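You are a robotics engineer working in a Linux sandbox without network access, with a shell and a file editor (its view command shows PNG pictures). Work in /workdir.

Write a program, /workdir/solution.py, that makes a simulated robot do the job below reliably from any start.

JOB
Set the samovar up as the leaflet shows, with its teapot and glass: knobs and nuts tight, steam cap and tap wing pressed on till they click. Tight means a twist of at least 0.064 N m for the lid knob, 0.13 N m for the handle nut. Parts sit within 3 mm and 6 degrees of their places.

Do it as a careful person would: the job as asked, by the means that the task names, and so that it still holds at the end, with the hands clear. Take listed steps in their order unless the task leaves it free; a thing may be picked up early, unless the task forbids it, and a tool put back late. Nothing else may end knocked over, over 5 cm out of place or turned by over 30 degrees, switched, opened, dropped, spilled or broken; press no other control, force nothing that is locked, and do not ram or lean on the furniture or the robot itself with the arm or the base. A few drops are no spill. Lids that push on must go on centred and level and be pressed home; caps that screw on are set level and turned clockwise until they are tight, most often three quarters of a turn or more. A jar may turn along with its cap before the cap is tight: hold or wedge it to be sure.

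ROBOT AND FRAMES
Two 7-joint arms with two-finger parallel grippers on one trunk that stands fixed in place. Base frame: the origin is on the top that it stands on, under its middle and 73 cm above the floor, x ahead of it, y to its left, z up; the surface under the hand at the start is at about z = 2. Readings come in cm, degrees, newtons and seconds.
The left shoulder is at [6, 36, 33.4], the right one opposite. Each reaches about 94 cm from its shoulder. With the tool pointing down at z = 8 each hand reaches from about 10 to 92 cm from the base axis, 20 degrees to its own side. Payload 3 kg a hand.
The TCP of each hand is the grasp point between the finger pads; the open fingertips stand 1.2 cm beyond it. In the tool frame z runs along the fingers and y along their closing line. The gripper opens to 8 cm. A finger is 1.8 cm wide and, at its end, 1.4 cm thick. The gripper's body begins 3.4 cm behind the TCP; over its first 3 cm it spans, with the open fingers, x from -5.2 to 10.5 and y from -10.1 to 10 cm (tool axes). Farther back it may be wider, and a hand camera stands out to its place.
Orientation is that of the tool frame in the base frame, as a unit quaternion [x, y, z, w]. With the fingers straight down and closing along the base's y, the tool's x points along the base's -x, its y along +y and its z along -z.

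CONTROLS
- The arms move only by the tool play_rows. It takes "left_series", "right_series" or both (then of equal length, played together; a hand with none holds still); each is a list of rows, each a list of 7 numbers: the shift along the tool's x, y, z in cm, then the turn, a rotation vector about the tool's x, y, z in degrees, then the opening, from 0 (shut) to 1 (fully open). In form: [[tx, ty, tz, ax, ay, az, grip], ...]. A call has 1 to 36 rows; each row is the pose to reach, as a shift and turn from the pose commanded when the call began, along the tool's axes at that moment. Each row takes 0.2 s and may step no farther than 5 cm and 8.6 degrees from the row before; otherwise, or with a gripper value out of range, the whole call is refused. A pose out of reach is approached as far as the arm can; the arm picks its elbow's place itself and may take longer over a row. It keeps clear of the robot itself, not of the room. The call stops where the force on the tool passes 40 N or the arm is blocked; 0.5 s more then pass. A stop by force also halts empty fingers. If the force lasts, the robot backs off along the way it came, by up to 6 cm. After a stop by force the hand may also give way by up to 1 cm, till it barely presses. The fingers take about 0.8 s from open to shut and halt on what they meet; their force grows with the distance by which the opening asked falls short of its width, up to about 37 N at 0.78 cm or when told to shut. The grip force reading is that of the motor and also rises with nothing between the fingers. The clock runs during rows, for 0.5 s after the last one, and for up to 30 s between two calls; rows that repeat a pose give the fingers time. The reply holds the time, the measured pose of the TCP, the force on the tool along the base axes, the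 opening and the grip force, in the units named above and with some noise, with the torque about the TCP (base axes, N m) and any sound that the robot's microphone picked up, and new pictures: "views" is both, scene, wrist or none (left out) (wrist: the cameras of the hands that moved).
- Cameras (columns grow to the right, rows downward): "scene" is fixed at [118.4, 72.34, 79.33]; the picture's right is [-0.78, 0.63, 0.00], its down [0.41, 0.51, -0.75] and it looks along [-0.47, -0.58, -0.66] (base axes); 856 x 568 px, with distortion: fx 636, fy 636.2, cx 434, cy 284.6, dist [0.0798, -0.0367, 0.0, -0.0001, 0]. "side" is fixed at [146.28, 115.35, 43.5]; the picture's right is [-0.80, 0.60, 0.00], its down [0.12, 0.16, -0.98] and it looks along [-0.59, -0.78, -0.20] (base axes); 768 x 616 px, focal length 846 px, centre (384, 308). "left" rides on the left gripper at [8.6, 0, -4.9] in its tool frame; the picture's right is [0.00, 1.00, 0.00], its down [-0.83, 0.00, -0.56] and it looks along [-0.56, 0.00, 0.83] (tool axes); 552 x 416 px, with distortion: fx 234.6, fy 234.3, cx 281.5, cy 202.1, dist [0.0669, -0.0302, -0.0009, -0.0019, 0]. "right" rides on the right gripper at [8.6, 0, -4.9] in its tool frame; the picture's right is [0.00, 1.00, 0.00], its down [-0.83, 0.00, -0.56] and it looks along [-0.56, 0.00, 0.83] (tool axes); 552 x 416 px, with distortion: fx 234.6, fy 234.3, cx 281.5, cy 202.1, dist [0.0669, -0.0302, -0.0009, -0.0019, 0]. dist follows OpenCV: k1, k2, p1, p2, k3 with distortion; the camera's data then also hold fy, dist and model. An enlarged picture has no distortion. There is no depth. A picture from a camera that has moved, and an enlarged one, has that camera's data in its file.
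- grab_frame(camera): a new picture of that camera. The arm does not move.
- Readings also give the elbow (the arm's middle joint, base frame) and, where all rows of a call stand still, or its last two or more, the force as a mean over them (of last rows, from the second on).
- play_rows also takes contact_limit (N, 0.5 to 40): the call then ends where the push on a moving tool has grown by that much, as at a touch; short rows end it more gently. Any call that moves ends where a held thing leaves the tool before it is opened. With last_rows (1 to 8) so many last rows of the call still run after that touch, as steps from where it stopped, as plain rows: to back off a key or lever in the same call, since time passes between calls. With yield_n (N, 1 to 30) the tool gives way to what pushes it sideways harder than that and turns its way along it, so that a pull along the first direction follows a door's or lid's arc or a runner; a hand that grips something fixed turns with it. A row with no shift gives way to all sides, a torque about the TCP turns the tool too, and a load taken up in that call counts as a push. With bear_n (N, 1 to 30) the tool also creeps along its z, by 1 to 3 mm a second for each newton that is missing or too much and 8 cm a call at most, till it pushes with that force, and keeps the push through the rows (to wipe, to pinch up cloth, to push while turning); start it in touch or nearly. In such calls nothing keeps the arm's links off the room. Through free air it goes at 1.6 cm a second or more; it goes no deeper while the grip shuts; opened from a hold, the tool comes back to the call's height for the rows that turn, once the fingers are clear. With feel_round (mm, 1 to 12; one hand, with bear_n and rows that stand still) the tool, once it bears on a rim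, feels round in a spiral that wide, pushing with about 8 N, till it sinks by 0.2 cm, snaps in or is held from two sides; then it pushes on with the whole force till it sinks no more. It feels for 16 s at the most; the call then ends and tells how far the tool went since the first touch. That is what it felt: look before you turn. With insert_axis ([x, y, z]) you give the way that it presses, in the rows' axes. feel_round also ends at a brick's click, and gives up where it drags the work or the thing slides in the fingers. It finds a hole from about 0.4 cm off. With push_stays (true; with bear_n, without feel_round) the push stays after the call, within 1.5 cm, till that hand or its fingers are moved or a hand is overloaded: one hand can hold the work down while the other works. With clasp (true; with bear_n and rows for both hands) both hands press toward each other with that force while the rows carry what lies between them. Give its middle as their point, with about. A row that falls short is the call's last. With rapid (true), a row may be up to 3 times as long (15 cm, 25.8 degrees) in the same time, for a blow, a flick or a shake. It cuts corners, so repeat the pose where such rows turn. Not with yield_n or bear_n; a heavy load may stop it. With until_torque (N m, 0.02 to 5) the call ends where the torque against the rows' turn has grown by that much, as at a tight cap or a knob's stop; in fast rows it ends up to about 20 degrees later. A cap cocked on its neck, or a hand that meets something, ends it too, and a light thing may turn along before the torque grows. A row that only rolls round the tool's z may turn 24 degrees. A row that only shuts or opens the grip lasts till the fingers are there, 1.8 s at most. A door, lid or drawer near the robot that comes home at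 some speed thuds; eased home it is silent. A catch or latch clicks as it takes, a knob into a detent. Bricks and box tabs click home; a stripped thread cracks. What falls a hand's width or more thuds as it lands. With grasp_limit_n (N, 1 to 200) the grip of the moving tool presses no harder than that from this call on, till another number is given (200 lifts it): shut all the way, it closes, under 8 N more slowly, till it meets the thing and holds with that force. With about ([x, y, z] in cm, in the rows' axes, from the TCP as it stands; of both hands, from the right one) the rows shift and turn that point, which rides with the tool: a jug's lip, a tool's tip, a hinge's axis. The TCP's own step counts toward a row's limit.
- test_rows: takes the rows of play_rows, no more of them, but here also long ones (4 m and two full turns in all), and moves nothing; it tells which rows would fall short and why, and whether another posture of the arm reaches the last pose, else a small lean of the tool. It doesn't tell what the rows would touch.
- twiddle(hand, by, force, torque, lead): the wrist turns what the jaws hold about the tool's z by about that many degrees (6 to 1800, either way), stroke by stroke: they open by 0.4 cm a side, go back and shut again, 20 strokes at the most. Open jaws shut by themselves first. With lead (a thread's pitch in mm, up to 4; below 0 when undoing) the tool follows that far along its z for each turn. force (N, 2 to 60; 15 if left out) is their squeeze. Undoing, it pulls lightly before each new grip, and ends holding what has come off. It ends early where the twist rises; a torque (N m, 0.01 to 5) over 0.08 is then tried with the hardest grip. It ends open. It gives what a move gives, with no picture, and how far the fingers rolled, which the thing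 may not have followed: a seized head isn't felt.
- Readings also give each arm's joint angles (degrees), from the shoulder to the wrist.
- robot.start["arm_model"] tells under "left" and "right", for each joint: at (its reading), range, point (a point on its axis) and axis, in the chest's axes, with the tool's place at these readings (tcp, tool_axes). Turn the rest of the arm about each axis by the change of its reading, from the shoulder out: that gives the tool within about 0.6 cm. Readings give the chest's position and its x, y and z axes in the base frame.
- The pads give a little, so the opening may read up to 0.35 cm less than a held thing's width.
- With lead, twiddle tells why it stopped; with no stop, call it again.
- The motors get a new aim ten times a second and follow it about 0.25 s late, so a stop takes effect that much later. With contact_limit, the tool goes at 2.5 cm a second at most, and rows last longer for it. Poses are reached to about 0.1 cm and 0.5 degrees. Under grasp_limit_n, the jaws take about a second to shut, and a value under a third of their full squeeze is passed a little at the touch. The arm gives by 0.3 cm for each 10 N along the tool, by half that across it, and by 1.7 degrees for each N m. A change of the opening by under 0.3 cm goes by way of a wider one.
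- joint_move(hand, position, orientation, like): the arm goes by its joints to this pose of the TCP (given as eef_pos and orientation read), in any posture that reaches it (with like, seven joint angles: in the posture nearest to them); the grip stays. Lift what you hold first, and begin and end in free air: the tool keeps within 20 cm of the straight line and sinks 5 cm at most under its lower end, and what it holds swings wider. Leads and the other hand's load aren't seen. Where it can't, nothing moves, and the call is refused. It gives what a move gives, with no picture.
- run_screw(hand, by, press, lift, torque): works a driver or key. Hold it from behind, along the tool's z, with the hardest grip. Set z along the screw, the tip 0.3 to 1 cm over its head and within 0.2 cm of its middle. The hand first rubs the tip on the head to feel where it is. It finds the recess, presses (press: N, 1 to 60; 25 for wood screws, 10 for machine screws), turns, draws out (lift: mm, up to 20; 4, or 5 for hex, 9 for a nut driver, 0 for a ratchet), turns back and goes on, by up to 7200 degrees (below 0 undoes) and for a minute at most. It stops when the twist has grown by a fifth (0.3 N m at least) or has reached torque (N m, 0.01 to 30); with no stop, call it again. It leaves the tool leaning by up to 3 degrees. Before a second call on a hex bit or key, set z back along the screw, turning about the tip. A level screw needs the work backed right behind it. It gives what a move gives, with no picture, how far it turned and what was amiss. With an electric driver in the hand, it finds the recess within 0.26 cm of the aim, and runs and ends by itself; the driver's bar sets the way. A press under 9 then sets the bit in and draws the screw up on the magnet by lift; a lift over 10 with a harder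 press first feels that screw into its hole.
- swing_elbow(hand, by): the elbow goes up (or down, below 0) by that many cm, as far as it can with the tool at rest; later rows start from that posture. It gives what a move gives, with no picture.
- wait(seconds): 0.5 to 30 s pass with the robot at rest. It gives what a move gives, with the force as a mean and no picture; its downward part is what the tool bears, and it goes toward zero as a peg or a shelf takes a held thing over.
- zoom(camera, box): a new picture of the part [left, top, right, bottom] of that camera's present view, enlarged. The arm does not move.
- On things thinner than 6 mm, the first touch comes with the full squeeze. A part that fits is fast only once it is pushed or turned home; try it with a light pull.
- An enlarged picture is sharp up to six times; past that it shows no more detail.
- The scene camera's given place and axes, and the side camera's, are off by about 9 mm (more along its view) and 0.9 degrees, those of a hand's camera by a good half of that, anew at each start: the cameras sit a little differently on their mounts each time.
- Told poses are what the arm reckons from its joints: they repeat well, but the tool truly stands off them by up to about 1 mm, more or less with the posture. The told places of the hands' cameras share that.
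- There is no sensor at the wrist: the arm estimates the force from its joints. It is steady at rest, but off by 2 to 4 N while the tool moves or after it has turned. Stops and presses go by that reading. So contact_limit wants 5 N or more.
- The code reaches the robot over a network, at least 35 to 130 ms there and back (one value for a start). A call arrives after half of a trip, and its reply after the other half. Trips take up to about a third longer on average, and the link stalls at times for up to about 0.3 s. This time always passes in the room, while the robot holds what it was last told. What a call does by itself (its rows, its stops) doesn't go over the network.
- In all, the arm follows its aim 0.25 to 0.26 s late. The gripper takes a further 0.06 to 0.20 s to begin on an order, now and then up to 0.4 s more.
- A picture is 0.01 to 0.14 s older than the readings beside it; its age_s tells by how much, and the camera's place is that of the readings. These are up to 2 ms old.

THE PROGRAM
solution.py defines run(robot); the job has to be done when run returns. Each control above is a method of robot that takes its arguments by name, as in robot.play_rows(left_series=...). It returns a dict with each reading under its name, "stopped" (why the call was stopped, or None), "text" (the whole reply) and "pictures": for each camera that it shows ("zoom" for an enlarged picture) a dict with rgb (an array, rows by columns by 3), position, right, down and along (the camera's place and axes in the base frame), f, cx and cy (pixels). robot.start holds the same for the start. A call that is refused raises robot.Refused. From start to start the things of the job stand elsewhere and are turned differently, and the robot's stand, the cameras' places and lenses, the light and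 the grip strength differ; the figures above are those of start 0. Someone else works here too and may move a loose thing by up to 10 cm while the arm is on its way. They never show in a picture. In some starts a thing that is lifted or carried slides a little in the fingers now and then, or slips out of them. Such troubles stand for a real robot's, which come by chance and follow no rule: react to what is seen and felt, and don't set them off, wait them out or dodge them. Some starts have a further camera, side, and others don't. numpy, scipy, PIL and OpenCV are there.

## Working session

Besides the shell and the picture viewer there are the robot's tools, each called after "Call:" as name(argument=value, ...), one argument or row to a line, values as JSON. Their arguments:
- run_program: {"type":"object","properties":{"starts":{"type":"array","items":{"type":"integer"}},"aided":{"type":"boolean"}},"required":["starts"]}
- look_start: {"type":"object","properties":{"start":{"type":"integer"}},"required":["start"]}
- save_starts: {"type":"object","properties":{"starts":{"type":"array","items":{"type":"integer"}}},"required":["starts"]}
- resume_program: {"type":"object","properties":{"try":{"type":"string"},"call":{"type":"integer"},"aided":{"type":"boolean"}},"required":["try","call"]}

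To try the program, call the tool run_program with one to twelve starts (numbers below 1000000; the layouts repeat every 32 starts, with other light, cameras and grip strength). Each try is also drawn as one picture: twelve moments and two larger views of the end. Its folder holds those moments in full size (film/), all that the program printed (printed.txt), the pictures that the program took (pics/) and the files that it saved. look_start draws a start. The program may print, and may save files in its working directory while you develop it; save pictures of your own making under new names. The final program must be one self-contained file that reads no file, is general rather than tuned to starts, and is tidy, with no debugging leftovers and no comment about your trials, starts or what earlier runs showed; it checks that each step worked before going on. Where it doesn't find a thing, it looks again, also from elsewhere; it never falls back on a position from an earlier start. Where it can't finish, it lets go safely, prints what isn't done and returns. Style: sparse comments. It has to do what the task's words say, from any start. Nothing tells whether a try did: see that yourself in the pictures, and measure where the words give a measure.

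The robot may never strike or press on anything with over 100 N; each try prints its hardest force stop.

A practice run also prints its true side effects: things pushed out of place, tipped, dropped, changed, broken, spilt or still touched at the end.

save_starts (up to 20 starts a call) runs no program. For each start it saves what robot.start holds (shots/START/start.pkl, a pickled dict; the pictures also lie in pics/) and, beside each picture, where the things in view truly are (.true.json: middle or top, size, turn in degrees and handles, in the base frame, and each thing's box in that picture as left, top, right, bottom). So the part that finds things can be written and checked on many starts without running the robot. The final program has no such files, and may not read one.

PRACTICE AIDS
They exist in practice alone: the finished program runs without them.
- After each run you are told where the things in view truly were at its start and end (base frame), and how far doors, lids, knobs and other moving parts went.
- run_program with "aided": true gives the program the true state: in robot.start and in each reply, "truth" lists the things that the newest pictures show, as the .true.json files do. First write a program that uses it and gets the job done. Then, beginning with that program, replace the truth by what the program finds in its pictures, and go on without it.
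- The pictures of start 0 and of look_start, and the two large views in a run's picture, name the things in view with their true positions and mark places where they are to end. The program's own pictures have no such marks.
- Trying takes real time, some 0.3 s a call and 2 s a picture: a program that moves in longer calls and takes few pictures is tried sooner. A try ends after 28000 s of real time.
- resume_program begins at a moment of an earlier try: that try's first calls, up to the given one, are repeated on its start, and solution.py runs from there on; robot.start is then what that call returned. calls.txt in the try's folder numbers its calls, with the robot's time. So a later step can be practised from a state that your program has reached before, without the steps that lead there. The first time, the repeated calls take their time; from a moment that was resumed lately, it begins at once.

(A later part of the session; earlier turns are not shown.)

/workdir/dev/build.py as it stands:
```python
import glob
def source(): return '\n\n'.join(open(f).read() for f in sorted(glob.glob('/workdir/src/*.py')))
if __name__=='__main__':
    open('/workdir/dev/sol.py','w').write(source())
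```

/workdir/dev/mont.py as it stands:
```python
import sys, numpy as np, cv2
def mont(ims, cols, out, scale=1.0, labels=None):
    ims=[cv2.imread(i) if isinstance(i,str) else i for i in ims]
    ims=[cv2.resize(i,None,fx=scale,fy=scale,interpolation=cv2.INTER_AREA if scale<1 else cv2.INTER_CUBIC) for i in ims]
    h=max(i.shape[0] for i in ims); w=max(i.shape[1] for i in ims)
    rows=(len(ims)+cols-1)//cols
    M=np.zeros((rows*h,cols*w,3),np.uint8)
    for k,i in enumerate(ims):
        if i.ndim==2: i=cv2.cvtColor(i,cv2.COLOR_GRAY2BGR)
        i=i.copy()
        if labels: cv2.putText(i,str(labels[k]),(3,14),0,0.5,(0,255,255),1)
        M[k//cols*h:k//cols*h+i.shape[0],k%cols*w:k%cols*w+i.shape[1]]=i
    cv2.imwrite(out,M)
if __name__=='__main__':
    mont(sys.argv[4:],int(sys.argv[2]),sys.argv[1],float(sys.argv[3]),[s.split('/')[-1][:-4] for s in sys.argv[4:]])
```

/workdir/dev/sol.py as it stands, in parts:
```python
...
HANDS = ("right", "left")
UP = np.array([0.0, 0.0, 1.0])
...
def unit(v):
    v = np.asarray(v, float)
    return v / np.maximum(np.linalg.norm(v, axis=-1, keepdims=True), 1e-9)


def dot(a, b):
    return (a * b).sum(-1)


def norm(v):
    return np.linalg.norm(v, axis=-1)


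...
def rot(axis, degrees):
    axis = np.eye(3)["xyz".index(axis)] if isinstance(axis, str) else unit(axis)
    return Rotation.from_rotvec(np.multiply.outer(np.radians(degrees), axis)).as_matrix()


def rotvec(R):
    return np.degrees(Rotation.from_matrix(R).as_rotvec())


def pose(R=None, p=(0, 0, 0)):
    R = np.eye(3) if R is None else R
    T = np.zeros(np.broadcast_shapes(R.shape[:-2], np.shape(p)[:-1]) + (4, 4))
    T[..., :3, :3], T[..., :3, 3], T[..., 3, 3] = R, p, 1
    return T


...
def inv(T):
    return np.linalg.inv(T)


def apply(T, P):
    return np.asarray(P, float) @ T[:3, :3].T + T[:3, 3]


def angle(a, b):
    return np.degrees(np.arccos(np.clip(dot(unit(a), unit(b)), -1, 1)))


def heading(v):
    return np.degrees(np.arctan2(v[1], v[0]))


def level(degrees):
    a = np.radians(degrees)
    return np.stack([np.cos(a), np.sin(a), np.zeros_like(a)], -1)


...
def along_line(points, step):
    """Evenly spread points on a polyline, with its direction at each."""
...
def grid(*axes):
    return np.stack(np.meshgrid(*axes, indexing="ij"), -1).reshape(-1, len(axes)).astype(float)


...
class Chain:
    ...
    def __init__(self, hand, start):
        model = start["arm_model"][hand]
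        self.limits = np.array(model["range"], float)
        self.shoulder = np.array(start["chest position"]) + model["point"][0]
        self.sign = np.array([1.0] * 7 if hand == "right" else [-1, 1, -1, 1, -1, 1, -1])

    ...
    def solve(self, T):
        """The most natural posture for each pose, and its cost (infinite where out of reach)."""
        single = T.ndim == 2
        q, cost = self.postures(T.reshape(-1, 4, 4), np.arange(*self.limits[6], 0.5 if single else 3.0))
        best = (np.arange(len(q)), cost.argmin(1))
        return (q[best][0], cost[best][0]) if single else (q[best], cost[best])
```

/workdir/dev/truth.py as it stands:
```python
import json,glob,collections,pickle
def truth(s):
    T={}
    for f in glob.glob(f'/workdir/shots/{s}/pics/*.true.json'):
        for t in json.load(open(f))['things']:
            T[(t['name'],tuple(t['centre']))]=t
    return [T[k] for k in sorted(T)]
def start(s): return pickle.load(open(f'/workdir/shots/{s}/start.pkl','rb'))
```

View /workdir/v/a.png

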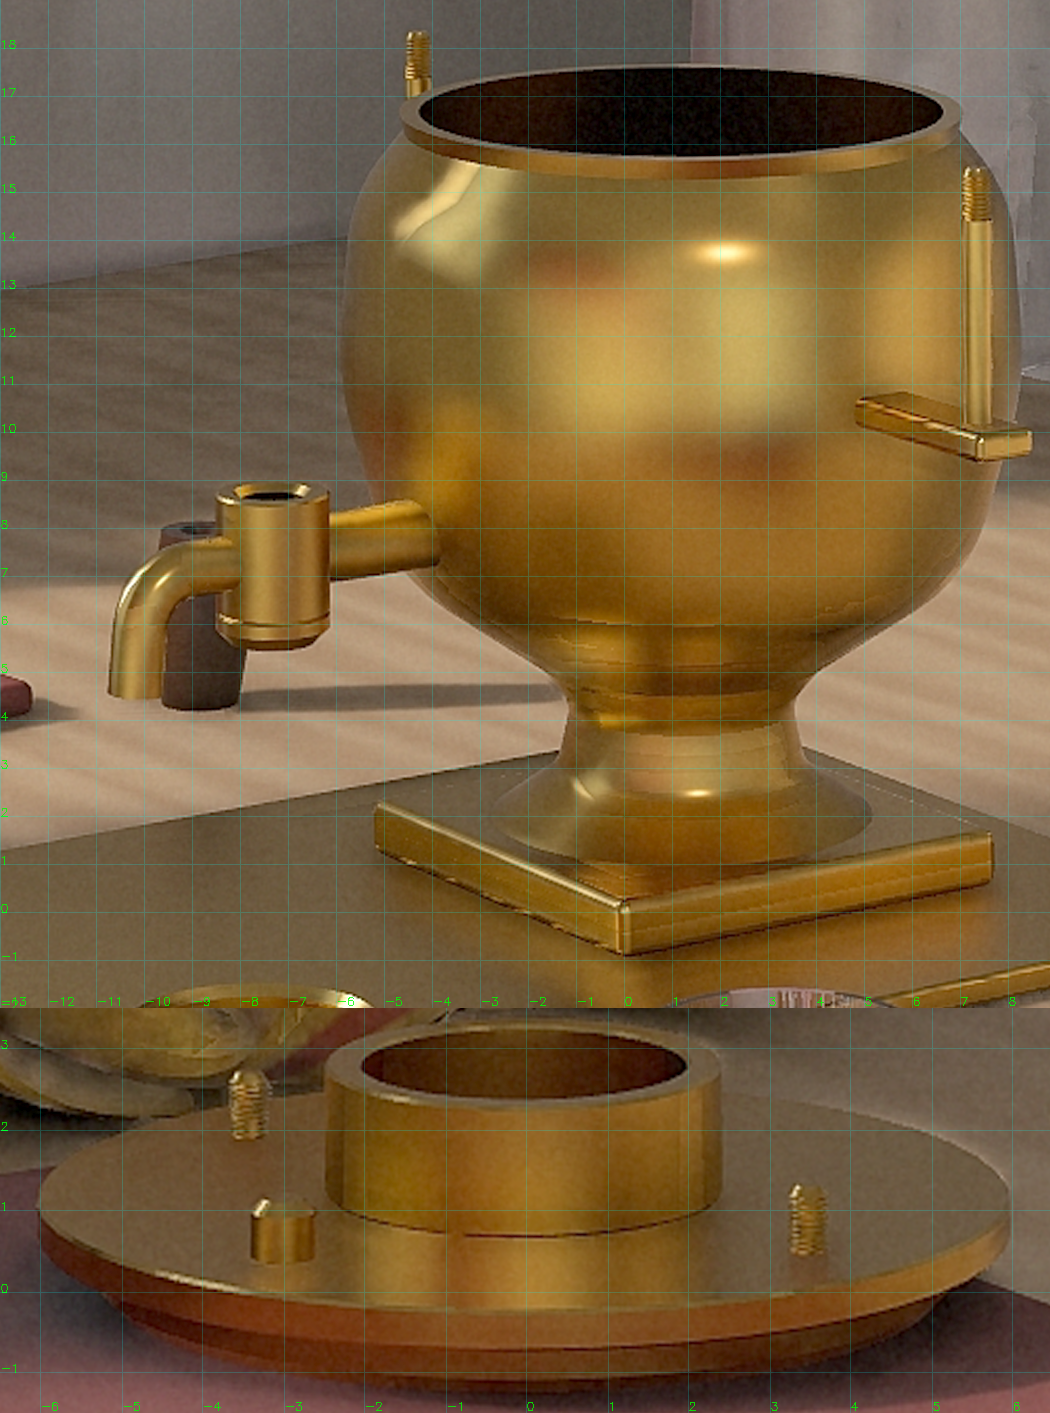

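View /workdir/v/b.png

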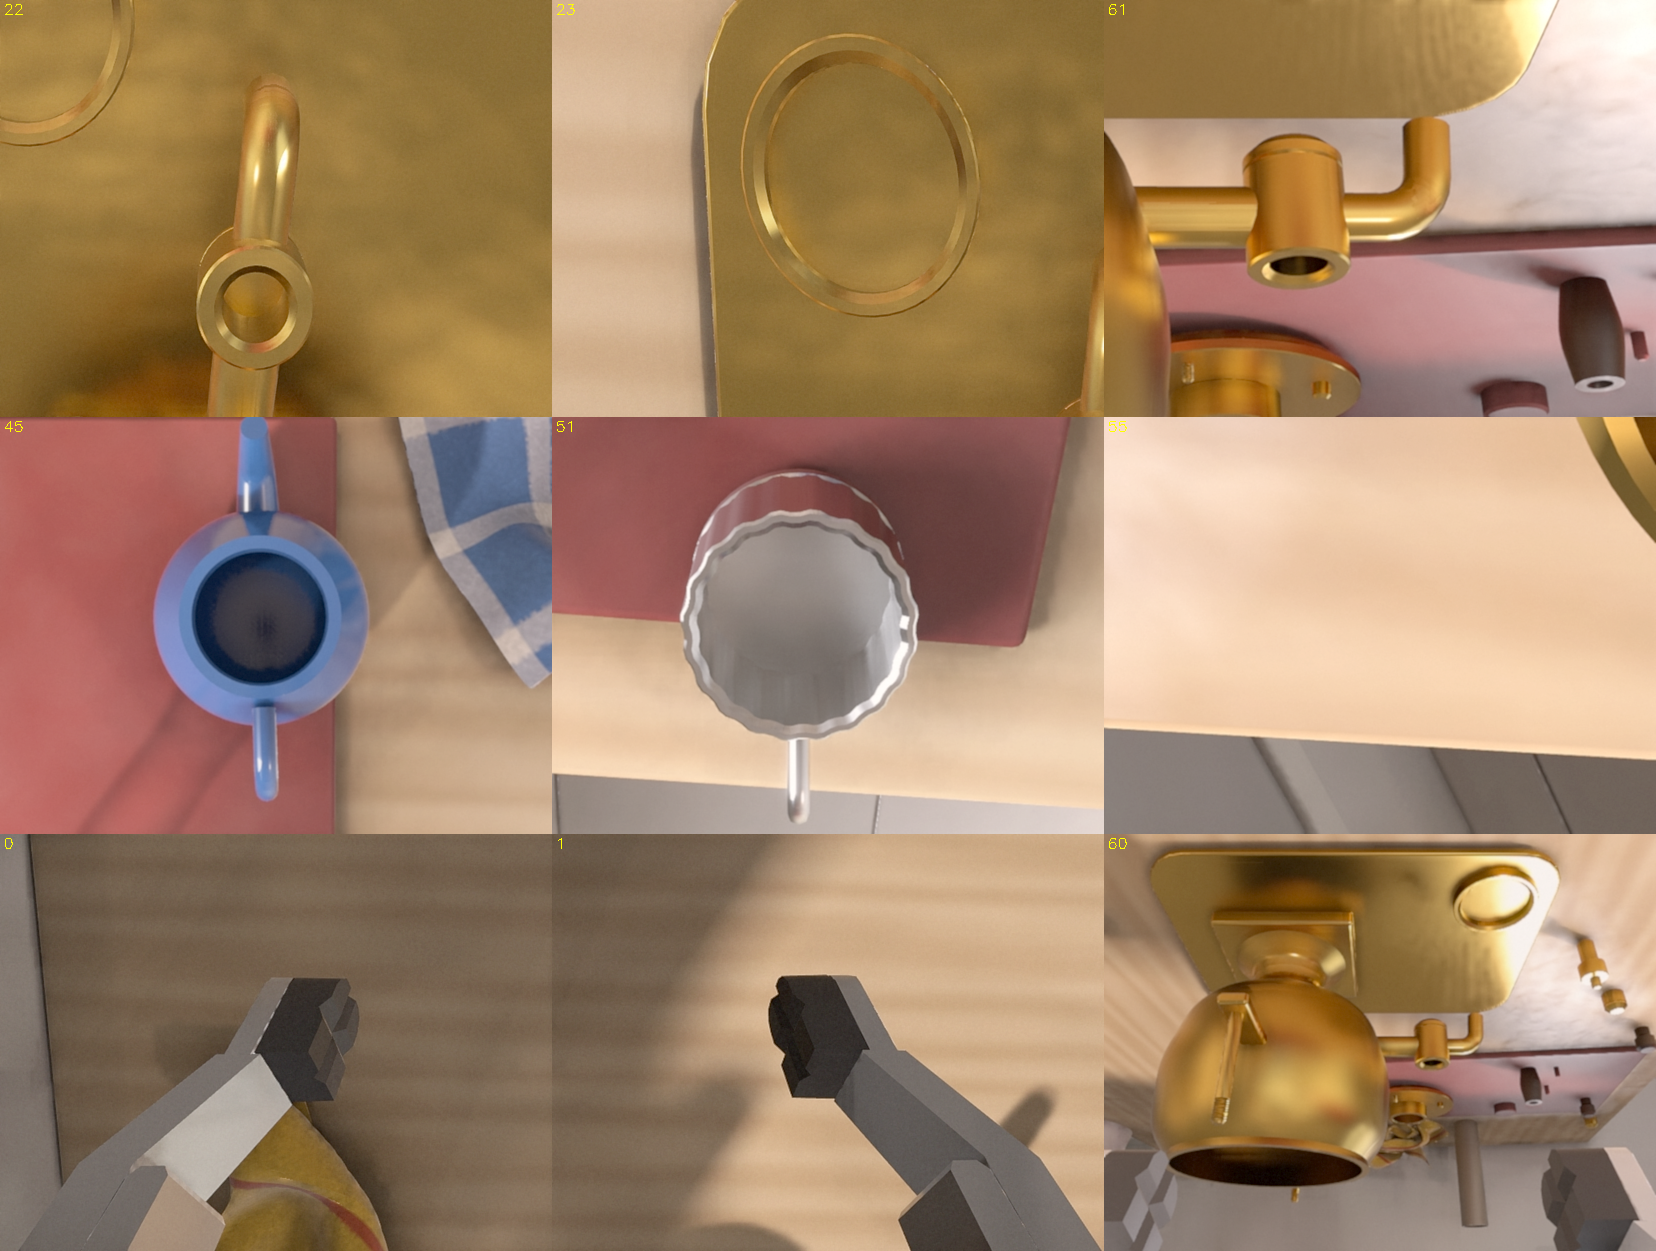

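```bash
cd /workdir; cat > src/b_shapes.py <<'E'
# ---------------------------------------------------------------- solids

class Outline:
    """A filled polygon, shrunk a little so that points on its border count as outside."""

    def __init__(self, polygon):
        self.origin = polygon.min(0) - 0.1
        self.cell = 0.02
        size = np.ceil((polygon.max(0) + 0.1 - self.origin) / self.cell).astype(int)
        mask = np.zeros(size[::-1], np.uint8)
        cv2.fillPoly(mask, [np.round((polygon - self.origin) / self.cell).astype(np.int32)], 1)
        self.mask = cv2.erode(mask, np.ones((3, 3), np.uint8)) > 0

    def holds(self, a, b):
        i = np.clip((b - self.origin[1]) / self.cell + 0.5, 0, self.mask.shape[0] - 1).astype(int)
        j = np.clip((a - self.origin[0]) / self.cell + 0.5, 0, self.mask.shape[1] - 1).astype(int)
        return self.mask[i, j]


class Lathe:
    """A counter-clockwise (radius, height) profile turned about an upright axis."""

    def __init__(self, profile, at=(0, 0, 0)):
        self.profile, self.at = np.array(profile, float), np.array(at, float)
        self.legs = np.roll(self.profile, -1, 0) - self.profile
        self.normals = unit(self.legs[:, ::-1] * [1, -1])
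        self.sharp = angle(self.normals, np.roll(self.normals, 1, 0)) > 30
        self.outline = Outline(self.profile - np.outer(self.profile[:, 0] == 0, [0.1, 0]))

    def holds(self, P):
        P = P - self.at
        return self.outline.holds(np.hypot(P[:, 0], P[:, 1]), P[:, 2])

    def circles(self, profile, step):
        counts = np.maximum(2 * np.pi * profile[:, 0] / step, 1).round().astype(int)
        i = np.repeat(np.arange(len(profile)), counts)
        radial = level(np.concatenate([(np.arange(n) + 0.5) * 360 / n for n in counts]))
        return i, radial, radial * profile[i, :1] + UP * profile[i, 1:] + self.at

    def surface(self, step):
        rings = np.vstack([along_line([*self.profile, self.profile[0]], step)[0], self.profile[self.sharp]])
        return self.circles(rings, step)[2]

    def edges(self, eye, step):
        i, radial, P = self.circles(self.profile, step)
        towards = np.c_[dot(eye - P, radial), (eye - P)[:, 2]]
        front, behind = dot(towards, self.normals[i]) > 0, dot(towards, self.normals[i - 1]) > 0
        keep = ((front != behind) | (front & self.sharp[i])) & (self.profile[i, 0] > 0)
        found = [(P[keep], np.cross(UP, radial[keep]))]
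        e = eye - self.at
        for (r, z), (dr, dz), (nr, nz) in zip(self.profile, self.legs, self.normals):
            over, under = nr * r - nz * (e[2] - z), nr * norm(e[:2])
            if abs(over) < abs(under) and 2 * r + dr > 0:
                for side in (1, -1):
                    d = level(heading(e) + side * np.degrees(np.arccos(over / under)))
                    found.append(along_line(self.at + [d * r + UP * z, d * (r + dr) + UP * (z + dz)], step))
        return found


class Pipe:
    """A round bar along a path of (x, z, radius) in the plane y = 0."""

    def __init__(self, path):
        path = np.array(path, float)
        self.path = np.c_[path[:, 0], np.zeros(len(path)), path[:, 1:]]
        self.beads = along_line(self.path, 0.15)[0]
        self.tree = cKDTree(self.beads[:, :3])

    def holds(self, P):
        d, i = self.tree.query(P)
        return d < self.beads[i, 3] - 0.03

    def surface(self, step):
        beads, D = along_line(self.path, step)
        across = unit(np.cross(D[:, :3], [0, 1, 0]))
        return np.vstack([beads[:, :3] + beads[:, 3:] * (c * across + [0, s, 0]) for c, s, _ in level(np.arange(0, 360, 45.0))])

    def edges(self, eye, step):
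        beads, D = along_line(self.path, step)
        side = unit(np.cross(D[:, :3], eye - beads[:, :3])) * beads[:, 3:]
        return [(beads[:, :3] + side, D[:, :3]), (beads[:, :3] - side, D[:, :3])]


class Slab:
    """A polygon drawn out from low to high along the last of three axes."""

    def __init__(self, polygon, low, high, axes="xyz"):
        self.polygon, self.low, self.high = np.array(polygon, float), low, high
        self.axes = np.eye(3)[["xyz".index(a) for a in axes]]
        self.outline = Outline(self.polygon)
        legs = np.roll(self.polygon, -1, 0) - self.polygon
        self.corners = self.polygon[angle(legs, np.roll(legs, 1, 0)) > 50]

    def holds(self, P):
        P = P @ self.axes.T
        return self.outline.holds(P[:, 0], P[:, 1]) & (P[:, 2] > self.low + 0.02) & (P[:, 2] < self.high - 0.02)

    def loop(self, height, step):
        return along_line(np.array([(*p, height) for p in [*self.polygon, self.polygon[0]]]) @ self.axes, step)

    def surface(self, step):
        (a0, b0), (a1, b1) = self.polygon.min(0), self.polygon.max(0)
        faces = grid(np.arange(a0, a1, step), np.arange(b0, b1, step), [self.low, self.high])
        heights = np.linspace(self.low, self.high, 2 + int((self.high - self.low) / step))
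        return np.vstack([faces[self.outline.holds(faces[:, 0], faces[:, 1])] @ self.axes, *[self.loop(h, step)[0] for h in heights]])

    def edges(self, eye, step):
        posts = [along_line(np.array([(*p, self.low), (*p, self.high)]) @ self.axes, step) for p in self.corners]
        return [self.loop(self.low, step), self.loop(self.high, step), *posts]


class Shape:
    """A rigid thing made of solids. Its origin is the middle of its foot and z is its axis."""

    def __init__(self, *solids, clear=False, step=0.35):
        self.solids, self.clear = solids, clear
        clouds = [s.surface(step) for s in solids]
        self.boxes = [(c.min(0) - 0.15, c.max(0) + 0.15) for c in clouds]
        self.cloud = np.vstack(clouds)
        self.low, self.high = self.cloud.min(0), self.cloud.max(0)
        self.height = self.high[2]
        self.middle = UP * self.height / 2
        self.radius = norm(self.cloud - self.middle).max()

    def holds(self, P):
        inside = np.zeros(len(P), bool)
        for solid, (low, high) in zip(self.solids, self.boxes):
            near = np.flatnonzero(((P > low) & (P < high)).all(1))
            inside[near] |= solid.holds(P[near])
        return inside

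    def hides(self, P, eye):
        """Which of the points this shape hides from the eye."""
        rays = unit(eye - P) + 1e-9
        t0, t1 = (self.low - 0.1 - P) / rays, (self.high + 0.1 - P) / rays
        near = np.maximum(np.minimum(t0, t1).max(1), 0)
        far = np.minimum(np.maximum(t0, t1).min(1), norm(eye - P))
        counts = np.maximum((far - near) / 0.13, 0).astype(int)
        i = np.repeat(np.arange(len(P)), counts)
        t = near[i] + 0.13 * (np.arange(len(i)) - (np.cumsum(counts) - counts)[i] + 0.5)
        return np.bincount(i, self.holds(P[i] + rays[i] * t[:, None]), len(P)) > 0

    def edges(self, eye, step):
        """Points on the outline and creases that the eye sees, and the direction of the edge at each."""
        P, D = map(np.vstack, zip(*[e for s in self.solids for e in s.edges(eye, step)]))
        seen = np.ones(len(P), bool) if self.clear else ~self.hides(P, eye)
        return P[seen], D[seen]


def turned(*profile, at=(0, 0, 0)):
    return Lathe([(0, profile[0][1]), *profile, (0, profile[-1][1])], at)


def oblong(x0, x1, y0, y1, corner=0.0):
    centres = [(x1 - corner, y1 - corner), (x0 + corner, y1 - corner), (x0 + corner, y0 + corner), (x1 - corner, y0 + corner)]
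    arc = np.linspace(0, 90, 7 if corner else 1)
    return [c + corner * level(90 * k + a)[:2] for k, c in enumerate(centres) for a in arc]
E
cat > src/c_parts.py <<'E'
# ---------------------------------------------------------------- the samovar's parts

# The body's x runs along the tap, the lid's towards its vent, the teapot's and the holder's towards the handle.
ROD, TAP, RING, STUD = 10.5, 11.0, (13.6, 6.0), 4.3

SHAPES = {
    "body": Shape(
        Slab(oblong(-8, 18, -9.5, 9.5, 3), 0, 0.5),
        Slab(oblong(-4.6, 4.6, -4.6, 4.6), 0.5, 1.6),
        turned((3.9, 1.6), (3.9, 1.9), (2.55, 3.0), (2.35, 4.2), (3.0, 5.2), (4.8, 6.3), (6.1, 7.9), (6.8, 9.9), (7.0, 11.9),
               (6.85, 13.9), (6.4, 15.3), (5.8, 16.25), (5.8, 16.6), (5.4, 16.6), (5.4, 16.25), (6.4, 14), (6.6, 12),
               (6.3, 9.9), (5.6, 8.1), (4.4, 6.7), (3.4, 6.1)),
        Lathe([(2.0, 6.0), (2.6, 6.0), (2.6, 8.5), (2.4, 8.5), (2.0, 8.1)]),
        Lathe([(2.25, 0.5), (2.65, 0.5), (2.65, 1.2), (2.45, 1.2), (2.25, 1.0)], (*RING, 0)),
        turned((0.8, 6.3), (1.1, 6.6), (1.1, 9.4), (0.82, 9.4), (0.65, 9.22), (0.65, 7), at=(TAP, 0, 0)),
        Pipe([(6, 8.2, 0.65), (10, 8.2, 0.65)]),
        Pipe([(12, 8.2, 0.55), (13.4, 8.2, 0.55), (14.1, 8.0, 0.55), (14.55, 7.5, 0.53), (14.7, 6.8, 0.52), (14.7, 5.7, 0.5)]),
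        Slab(oblong(-0.7, 0.7, 6.9, 11.2), 11, 11.5),
        Slab(oblong(-0.7, 0.7, -11.2, -6.9), 11, 11.5),
        *[turned((0.28, 11.5), (0.28, 16.7), (0.2, 16.8), at=(0, y, 0)) for y in (ROD, -ROD)],
        step=0.6),
    "tube": Shape(Lathe([(1.65, 0), (1.9, 0), (1.9, 15), (1.65, 15)]), step=0.5),
    "lid": Shape(
        Lathe([(2.3, 0), (4.95, 0), (5.25, 0.3), (5.25, 0.8), (6, 0.8), (6, 1.2), (2.4, 1.2), (2.4, 2.8), (2, 2.8), (2, 0.3)]),
        turned((0.38, 1.2), (0.38, 1.8), (0.28, 1.9), at=(STUD, 0, 0)),
        *[turned((0.22, 1.2), (0.22, 1.95), (0.15, 2.03), at=(0, y, 0)) for y in (STUD, -STUD)],
        step=0.5),
    "cap": Shape(turned((0.4, 0.7), (0.4, 0), (0.85, 0), (0.85, 1.2), (0.55, 1.5))),
    "knob": Shape(turned((0.3, 0.8), (0.3, 0), (0.7, 0), (0.7, 0.85), (0.95, 1.1), (0.95, 2.1), (0.65, 2.4))),
    "grip": Shape(Lathe([(0.48, 0), (0.9, 0), (1.17, 1.6), (1.17, 2.4), (0.9, 4), (0.48, 4)])),
    "nut": Shape(turned((0.35, 1.1), (0.35, 0), (0.93, 0), (0.93, 1.4), (0.55, 1.8))),
    "spindle": Shape(turned((0.42, 0), (0.6, 0.18), (0.6, 2.1), (0.95, 2.1), (0.95, 3.3), (0.35, 3.3), (0.35, 4), (0.25, 4.1))),
    "wing": Shape(
        turned((0.4, 0.8), (0.4, 0), (0.95, 0), (0.95, 1.2)),
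        Slab([(0.7, 1.2), (1.4, 2.4), (1.3, 3.3), (0.5, 4), (-0.5, 4), (-1.3, 3.3), (-1.4, 2.4), (-0.7, 1.2)], -0.25, 0.25, "yzx")),
    "crown": Shape(Lathe([(2, 0), (2.43, 0), (2.43, 1.65), (2.85, 2.9), (2.9, 3.8), (2.55, 3.8), (2.35, 3.6), (2.35, 2.9),
                          (2.05, 1.6), (1.5, 1.6), (1.5, 1.25), (2, 1.25)])),
    "teapot": Shape(
        turned((2.25, 0), (2.25, 0.6), (3.2, 0.9), (4, 2.6), (3.9, 3.7), (2.6, 6.1), (2.6, 7), (2.2, 7), (2.2, 6.1), (3.5, 3.6),
               (3.5, 2.6), (2.9, 1.3), (2.4, 1)),
        Pipe([(3.1, 5.3, 0.4), (5, 5.6, 0.4), (6, 5.1, 0.4), (6.3, 4, 0.4), (6.1, 2.8, 0.4), (5.2, 2, 0.4), (3.6, 1.9, 0.4)]),
        Pipe([(-3.7, 2.6, 0.85), (-5, 3.3, 0.72), (-5.7, 4.8, 0.58), (-6.3, 6.6, 0.42)]),
        step=0.5),
    "strainer": Shape(turned((1.85, 0), (2.07, 0.2), (2.07, 4.05), (2.6, 4.05), (2.6, 4.4), (1.97, 4.4), (1.82, 4.25), (1.82, 0.3))),
    "potlid": Shape(turned((1.5, 0), (1.7, 0.2), (1.7, 0.6), (2.5, 0.6), (2.5, 0.9), (1.7, 1.35), (0.55, 1.7), (0.7, 1.9),
                           (0.7, 2.8), (0.4, 3.1))),
    "holder": Shape(
        turned((2.12, 0), (2.12, 3.3), (1.85, 3.15), (1.85, 0.35)),
        Pipe([(2.1, 2.75, 0.22), (3.3, 3.25, 0.22), (3.85, 3, 0.22), (4.03, 2.2, 0.22), (3.9, 1.4, 0.22), (3.4, 1, 0.22), (2.1, 0.85, 0.22)])),
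    "glass": Shape(turned((1.75, 0), (1.78, 2), (1.58, 3.6), (1.62, 4.4), (2.2, 7.2)), clear=True),
}

# One finger in the tool's axes, with the face of its pad at y = 0.
FINGER = Shape(
    Slab(oblong(0, 0.95, -0.95, 0.88), -0.88, 0.88, "yzx"),
    Slab([(0.95, 0.88), (1.42, 0.88), (1.42, -0.8), (2.55, -2.3), (2.55, -4.4), (1.2, -4.4), (1.2, -2.6), (1.9, -2.5), (0.95, -0.95)], -0.9, 0.9, "yzx"))
E
cat > src/e_vision.py <<'E'
# ---------------------------------------------------------------- pictures and edge fitting

class View:
    """An undistorted picture with its camera's pose and its colour gradients."""

    def __init__(self, picture, camera=None):
        rgb, self.f = picture["rgb"], picture["f"]
        self.centre = np.array([picture["cx"], picture["cy"]]) - 0.5
        if "dist" in picture:
            K = np.array([[self.f, 0, self.centre[0]], [0, self.f, self.centre[1]], [0, 0, 1]])
            rgb = cv2.undistort(rgb, K + np.diag([0, picture["fy"] - self.f, 0]), np.array(picture["dist"], float), None, K)
        self.rgb, self.size = rgb, np.array(rgb.shape[1::-1])
        self.camera = told_camera(picture) if camera is None else camera
        tone = cv2.GaussianBlur(np.log(rgb.astype(np.float32) + 25), (0, 0), 0.8)
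        self.gx, self.gy = cv2.Scharr(tone, -1, 1, 0) / 32, cv2.Scharr(tone, -1, 0, 1) / 32
        self.fingers = []

    @property
    def eye(self):
        return self.camera[:3, 3]

    def project(self, P):
        Q = (P - self.eye) @ self.camera[:3, :3]
        return Q[..., :2] * (self.f / np.maximum(Q[..., 2:], 0.1)) + self.centre

    def shows(self, uv, margin=3):
        return ((uv >= margin) & (uv <= self.size - 1 - margin)).all(-1)

    def scale(self, point):
        return self.f / max((point - self.eye) @ self.camera[:3, 2], 3.0)

    def profiles(self, uv, normals, reach):
        """Strength of edges that run across each normal, at each pixel along it."""
        at = (uv[:, None] + normals[:, None] * np.arange(-reach, reach + 1)[:, None]).astype(np.float32)
        gx, gy = (cv2.remap(g, at[..., 0], at[..., 1], cv2.INTER_LINEAR) for g in (self.gx, self.gy))
        nx, ny = normals[:, 0, None, None], normals[:, 1, None, None]
        return np.maximum(norm(gx * nx + gy * ny) - 1.3 * norm(gy * nx - gx * ny), 0)


def told_camera(picture):
    axes = np.c_[picture["right"], picture["down"], picture["along"]]
    return pose(Rotation.from_matrix(axes).as_matrix(), picture["position"])


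def sight(view, shape, T, others=(), spacing=5):
    """The edges of a shape at T that the view shows past the other things, in the base frame."""
    step = max(spacing / view.scale(apply(T, shape.middle)), shape.radius / 90)
    P, D = shape.edges(apply(inv(T), view.eye), step)
    P, D = apply(T, P), D @ T[:3, :3].T
    seen = view.shows(view.project(P))
    for other, place in [*others, *view.fingers]:
        if not other.clear and seen.any():
            back = inv(place)
            seen[seen] = ~other.hides(apply(back, P[seen]), apply(back, view.eye))
    return P[seen], D[seen]


class Match:
    """The picture's edges near a model's edges, and how a small motion about the pivot shifts the model's."""

    def __init__(self, view, P, D, pivot, reach):
        self.scale = view.scale(P.mean(0))
        self.reach = int(np.clip(reach * self.scale, 4, 90)) + 2
        uv = view.project(P)
        normals = unit(view.project(P + 0.01 * D) - uv)[:, ::-1] * [1, -1]
        pull = np.stack([dot(view.project(P + 0.01 * e) - uv, normals) for e in np.eye(3)], 1) * 100
        self.J = np.c_[pull, np.radians(np.cross(P - pivot, pull))]
        g = view.profiles(uv, normals, self.reach)
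        before, here, after = g[:, :-2], g[:, 1:-1], g[:, 2:]
        self.ridge = np.where((here >= before) & (here > after), np.maximum(here - 0.004, 0) / (here + 0.035), 0)
        rows, best = np.arange(len(g))[:, None], np.argsort(-self.ridge, 1)[:, :6]
        fine = (after - before) / np.maximum(2 * (2 * here - before - after), 1e-6)
        self.offsets = best + 1 - self.reach + np.clip(fine[rows, best], -0.5, 0.5)
        self.strength = self.ridge[rows, best]

    def votes(self, motions, blur):
        width = max(blur * self.scale, 1.0)
        s = np.arange(-self.reach, self.reach + 1)
        field = (self.strength[..., None] ** 2 * np.exp(-0.5 * ((s - self.offsets[..., None]) / width) ** 2)).max(1)
        some = np.arange(0, len(field), 1 + len(field) // 300)
        at = np.clip(self.J[some] @ motions.T + self.reach + 0.5, 0, 2 * self.reach).astype(int)
        return field[some[:, None], at].mean(0) * len(field)

    def equations(self, motion, blur):
        width = max(blur * self.scale, 0.9)
        residual = self.offsets - (self.J @ motion)[:, None]
        w = self.strength ** 2 * np.exp(-0.5 * (residual / width) ** 2)
        w /= (w.sum(1, keepdims=True) + 0.25) * width ** 2
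        return self.J.T @ (self.J * w.sum(1)[:, None]), self.J.T @ (w * self.offsets).sum(1)

    def support(self, motion):
        residual = self.offsets - (self.J @ motion)[:, None]
        return (self.strength * np.exp(-0.5 * (residual / max(0.035 * self.scale, 1.0)) ** 2)).max(1)


def freedom(shift, turn=0.0, axes=np.eye(3)):
    """Likely motions as columns: so far along and so many degrees about each of the axes."""
    sizes = np.r_[np.broadcast_to(shift, 3), np.broadcast_to(turn, 3)]
    return (np.kron(np.eye(2), axes) * sizes)[:, sizes > 0]


def fit(members, T, views, free, reach, others=(), rounds=3):
    """Moves a rigid group of (shape, pose within the group) onto the views' edges. Gives the pose and its support."""
    support = 0.0
    pivot = apply(T @ members[0][1], members[0][0].middle)
    gone = np.zeros(free.shape[1])
    for turn in range(rounds):
        placed = [(shape, T @ place) for shape, place in members]
        matches = []
        for view in views:
            P, D = map(np.vstack, zip(*[sight(view, *m, [*others, *(o for o in placed if o is not m)]) for m in placed]))
            if len(P) > 10:
                matches.append(Match(view, P, D, pivot, reach))
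        if not matches:
            return T, 0.0
        x, blur = np.zeros(free.shape[1]), reach / 2
        if turn == 0:
            tries = np.random.default_rng(0).normal(size=(2500, len(x))) * np.linspace(0, 1, 2500)[:, None] ** 0.3
            blur = reach / 6
            x = tries[np.argmax(sum(m.votes(tries @ free.T, blur) for m in matches) * (1 - 0.004 * dot(tries, tries)))]
        for width in np.geomspace(min(blur, 0.1), 0.022, 14):
            A, b = map(sum, zip(*[m.equations(free @ x, width) for m in matches]))
            x = np.linalg.solve(free.T @ A @ free / 20 + np.eye(len(x)), free.T @ b / 20 - gone)
        gone += x
        motion = free @ x
        support = np.concatenate([m.support(motion) for m in matches]).mean()
        R = Rotation.from_rotvec(motion[3:], degrees=True).as_matrix()
        T = pose(R, pivot + motion[:3] - R @ pivot) @ T
        pivot = pivot + motion[:3]
        reach = max(reach / 3, 0.12)
    return T, support


def alone(shape):
    return [(shape, np.eye(4))]


def fingers(tool, gap):
    return [(FINGER, tool @ pose(rot("z", a)) @ pose(p=(0, gap / 2, 0))) for a in (0, 180)]
E
cat > dev/dbg.py <<'E'
import sys,pickle,glob,time; sys.path.insert(0,'/workdir/dev')
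import build; exec(compile(build.source(),'/workdir/dev/sol.py','exec')); open('/workdir/dev/sol.py','w').write(build.source())
from mont import mont
from truth import truth,start
np.set_printoptions(precision=3,suppress=True,linewidth=170)
def draw(view,things,k=2,spacing=4,crop=None,gamma=.7):
    im=cv2.resize((255*(view.rgb[...,::-1]/255.)**gamma).astype(np.uint8),None,fx=k,fy=k,interpolation=cv2.INTER_CUBIC)
    U=[]
    for m in things:
        P,D=sight(view,*m,[o for o in things if o is not m],spacing)
        uv=(view.project(P)+.5)*k-.5; U.append(uv)
        for u in uv: cv2.circle(im,(int(u[0]*16),int(u[1]*16)),10,(0,255,0),-1,cv2.LINE_AA,4)
    if crop is not None and len(U[0]):
        a=np.maximum(U[0].min(0)-crop,0).astype(int); b=(U[0].max(0)+crop).astype(int); im=im[a[1]:b[1],a[0]:b[0]]
    return im
def delta(v): return pose(Rotation.from_rotvec(v[3:],degrees=True).as_matrix(),v[:3])
def vec(T): return np.r_[T[:3,3],rotvec(T[:3,:3])]
E
cat > dev/m2.py <<'E'
from dbg import *
from scipy.optimize import least_squares
L=pickle.load(open('/workdir/runs/006_start0/log.pkl','rb'))
# hand-eye from features
sift=cv2.SIFT_create(contrastThreshold=0.015)
out={}
for h in HANDS:
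    I=[i for i,p in enumerate(L) if p['cam']==h and not p['tag'].startswith('fing')]
    V={i:View(L[i]) for i in I}
    K={i:sift.detectAndCompute(cv2.cvtColor(V[i].rgb,cv2.COLOR_RGB2GRAY),None) for i in I}
    A=[];B=[];CA=[];CB=[]
    for i,j in itertools.combinations(I,2):
        if norm(V[i].eye-V[j].eye)<3 or K[i][1] is None or K[j][1] is None or len(K[j][1])<2: continue
        for m,n in cv2.BFMatcher().knnMatch(K[i][1],K[j][1],2):
            if m.distance<.7*n.distance:
                A.append(unit([*(K[i][0][m.queryIdx].pt-V[i].centre-.25)/V[i].f,1])); B.append(unit([*(K[j][0][m.trainIdx].pt-V[j].centre-.25)/V[j].f,1])); CA.append(V[i].camera); CB.append(V[j].camera)
    A,B,CA,CB=map(np.array,(A,B,CA,CB))
    def res(v):
        a=CA@delta(v); b=CB@delta(v); ra=np.einsum('nij,nj->ni',a[:,:3,:3],A); rb=np.einsum('nij,nj->ni',b[:,:3,:3],B)
        return dot(unit(np.cross(unit(a[:,:3,3]-b[:,:3,3]),ra)),rb)*300
    v=np.zeros(6)
    for s in (8,3,1,.5): v=least_squares(res,v,loss='arctan',f_scale=s).x
    print(h,v,len(A),(abs(res(v))<1).sum(),(abs(res(v))<.3).sum()); out[h]=v
pickle.dump(out,open('/workdir/dev/he0.pkl','wb'))
E
cd dev; python3 m2.py
```

```text
right [ 0.244 -0.295 -0.401 -0.527  0.072  0.329] 6035 877 366
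left [ 0.289  0.181 -0.129  0.223  0.432  0.232] 1026 58 37
```

```bash
cd /workdir/dev; cat > m3.py <<'E'
from dbg import *
L=pickle.load(open('/workdir/runs/006_start0/log.pkl','rb'))
# offset between full frame and zooms
for i,j in [(8,9),(11,12),(20,21),(20,22),(21,22),(28,29),(36,37),(37,38),(44,45),(59,60),(60,61),(62,63)]:
    a,b=View(L[i]),View(L[j]); k=a.f/b.f
    M=np.array([[k,0,a.centre[0]-k*b.centre[0]],[0,k,a.centre[1]-k*b.centre[1]]],np.float32)
    ga=cv2.cvtColor(a.rgb,7).astype(np.float32); gb=cv2.GaussianBlur(cv2.cvtColor(b.rgb,7).astype(np.float32),(0,0),.7/k)
    w=cv2.warpAffine(ga,M,tuple(b.size),flags=cv2.WARP_INVERSE_MAP|cv2.INTER_CUBIC)
    c,W=cv2.findTransformECC(gb,w,np.eye(2,3,dtype=np.float32),cv2.MOTION_AFFINE,(3,100,1e-6))
    print(i,j,round(1/k,2),(W@[276,208,1]-[276,208]),W[0,0],W[1,1],c)
HE=pickle.load(open('he0.pkl','rb'))
V=[View(p,told_camera(p)@delta(HE[p['cam']])) for p in L]
T=pose(rot('z',-6),[51.9,7.6,2])
I=[i for i,p in enumerate(L) if p['tag'] in('body','bodytop')]
t=time.time(); T,s=fit(alone(SHAPES['body']),T,[V[i] for i in I],freedom([.3,.3,0],[0,0,1]),.6); print(vec(T),s,time.time()-t)
mont([draw(V[i],[(SHAPES['body'],T)],1.7) for i in (21,25,40,60)],2,'../v/a.png')
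E
python3 m3.py
```

```text
8 9 3.32 [0.082 0.277] 0.9999553 0.99968964 0.9695688119225451
11 12 3.32 [0.087 0.565] 0.9985366 1.0012858 0.9834038334414354
20 21 1.83 [0.258 0.084] 1.0004848 1.000788 0.9922908794432606
20 22 5.05 [0.574 1.481] 1.008233 0.99801046 0.8620530353167799Traceback (most recent call last):
  File "/workdir/dev/m3.py", line 9, in <module>
    c,W=cv2.findTransformECC(gb,w,np.eye(2,3,dtype=np.float32),cv2.MOTION_AFFINE,(3,100,1e-6))
        ~~~~~~~~~~~~~~~~~~~~^^^^^^^^^^^^^^^^^^^^^^^^^^^^^^^^^^^^^^^^^^^^^^^^^^^^^^^^^^^^^^^^^^
cv2.error: OpenCV(4.12.0) /io/opencv/modules/video/src/ecc.cpp:589: error: (-7:Iterations do not converge) The algorithm stopped before its convergence. The correlation is going to be minimized. Images may be uncorrelated or non-overlapped in function 'findTransformECC'
```

View /workdir/v/a.png

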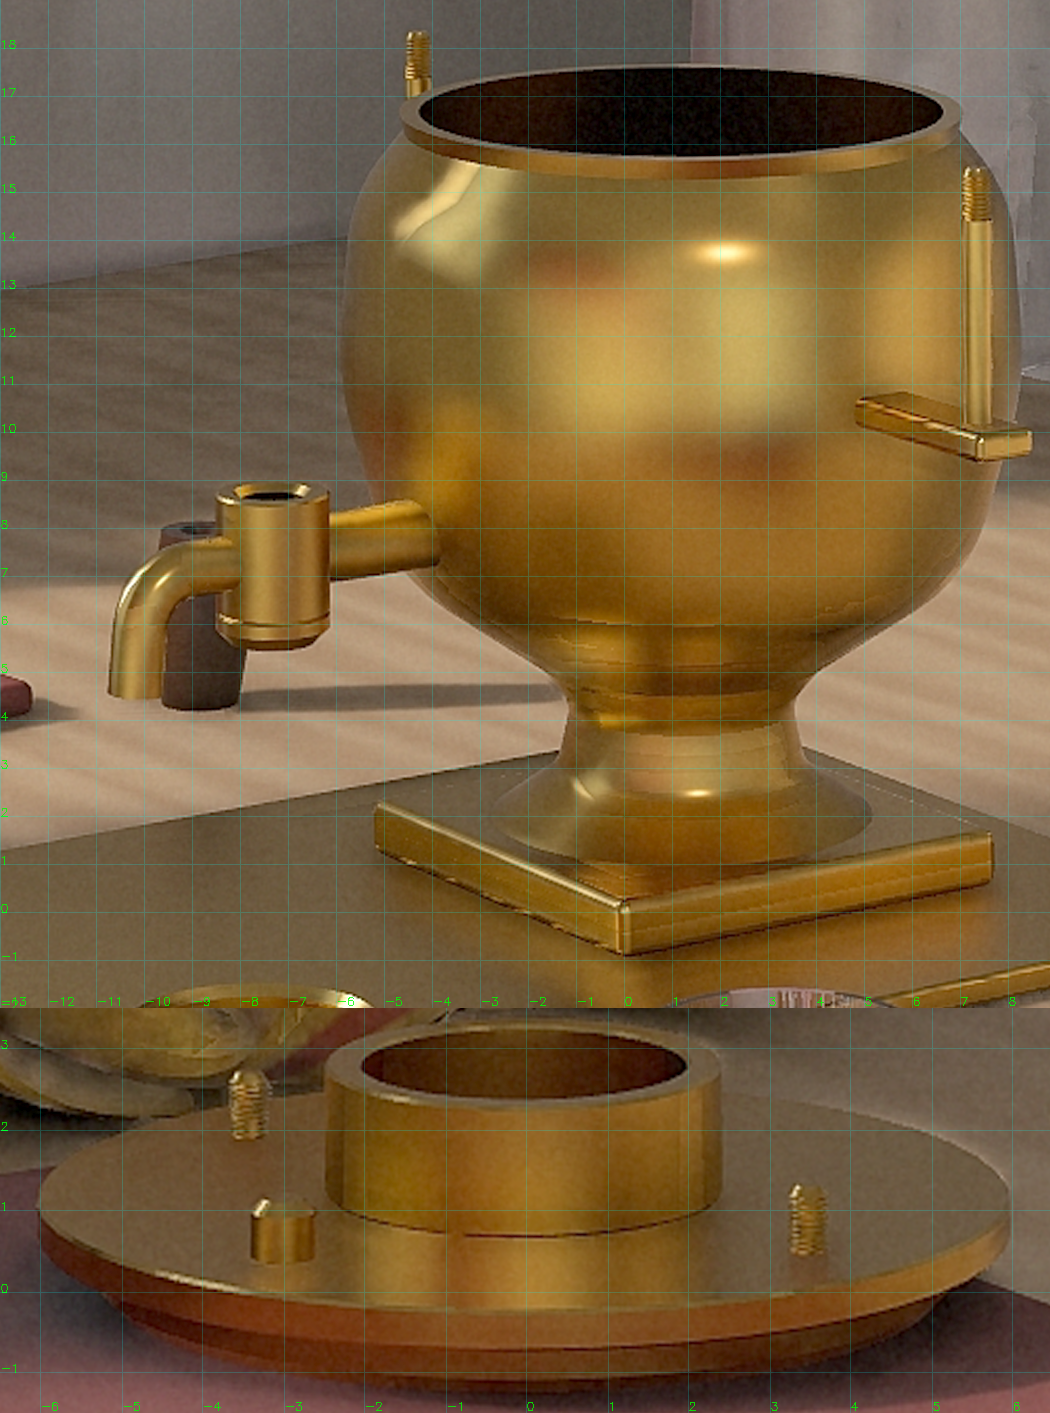

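```bash
cd /workdir/dev; sed -i '3,10d' m3.py; rm ../v/a.png; python3 m3.py
```

```text
[51.931  7.666  2.     0.     0.    -6.491] 0.36506947482987134 1.4356842041015625
```

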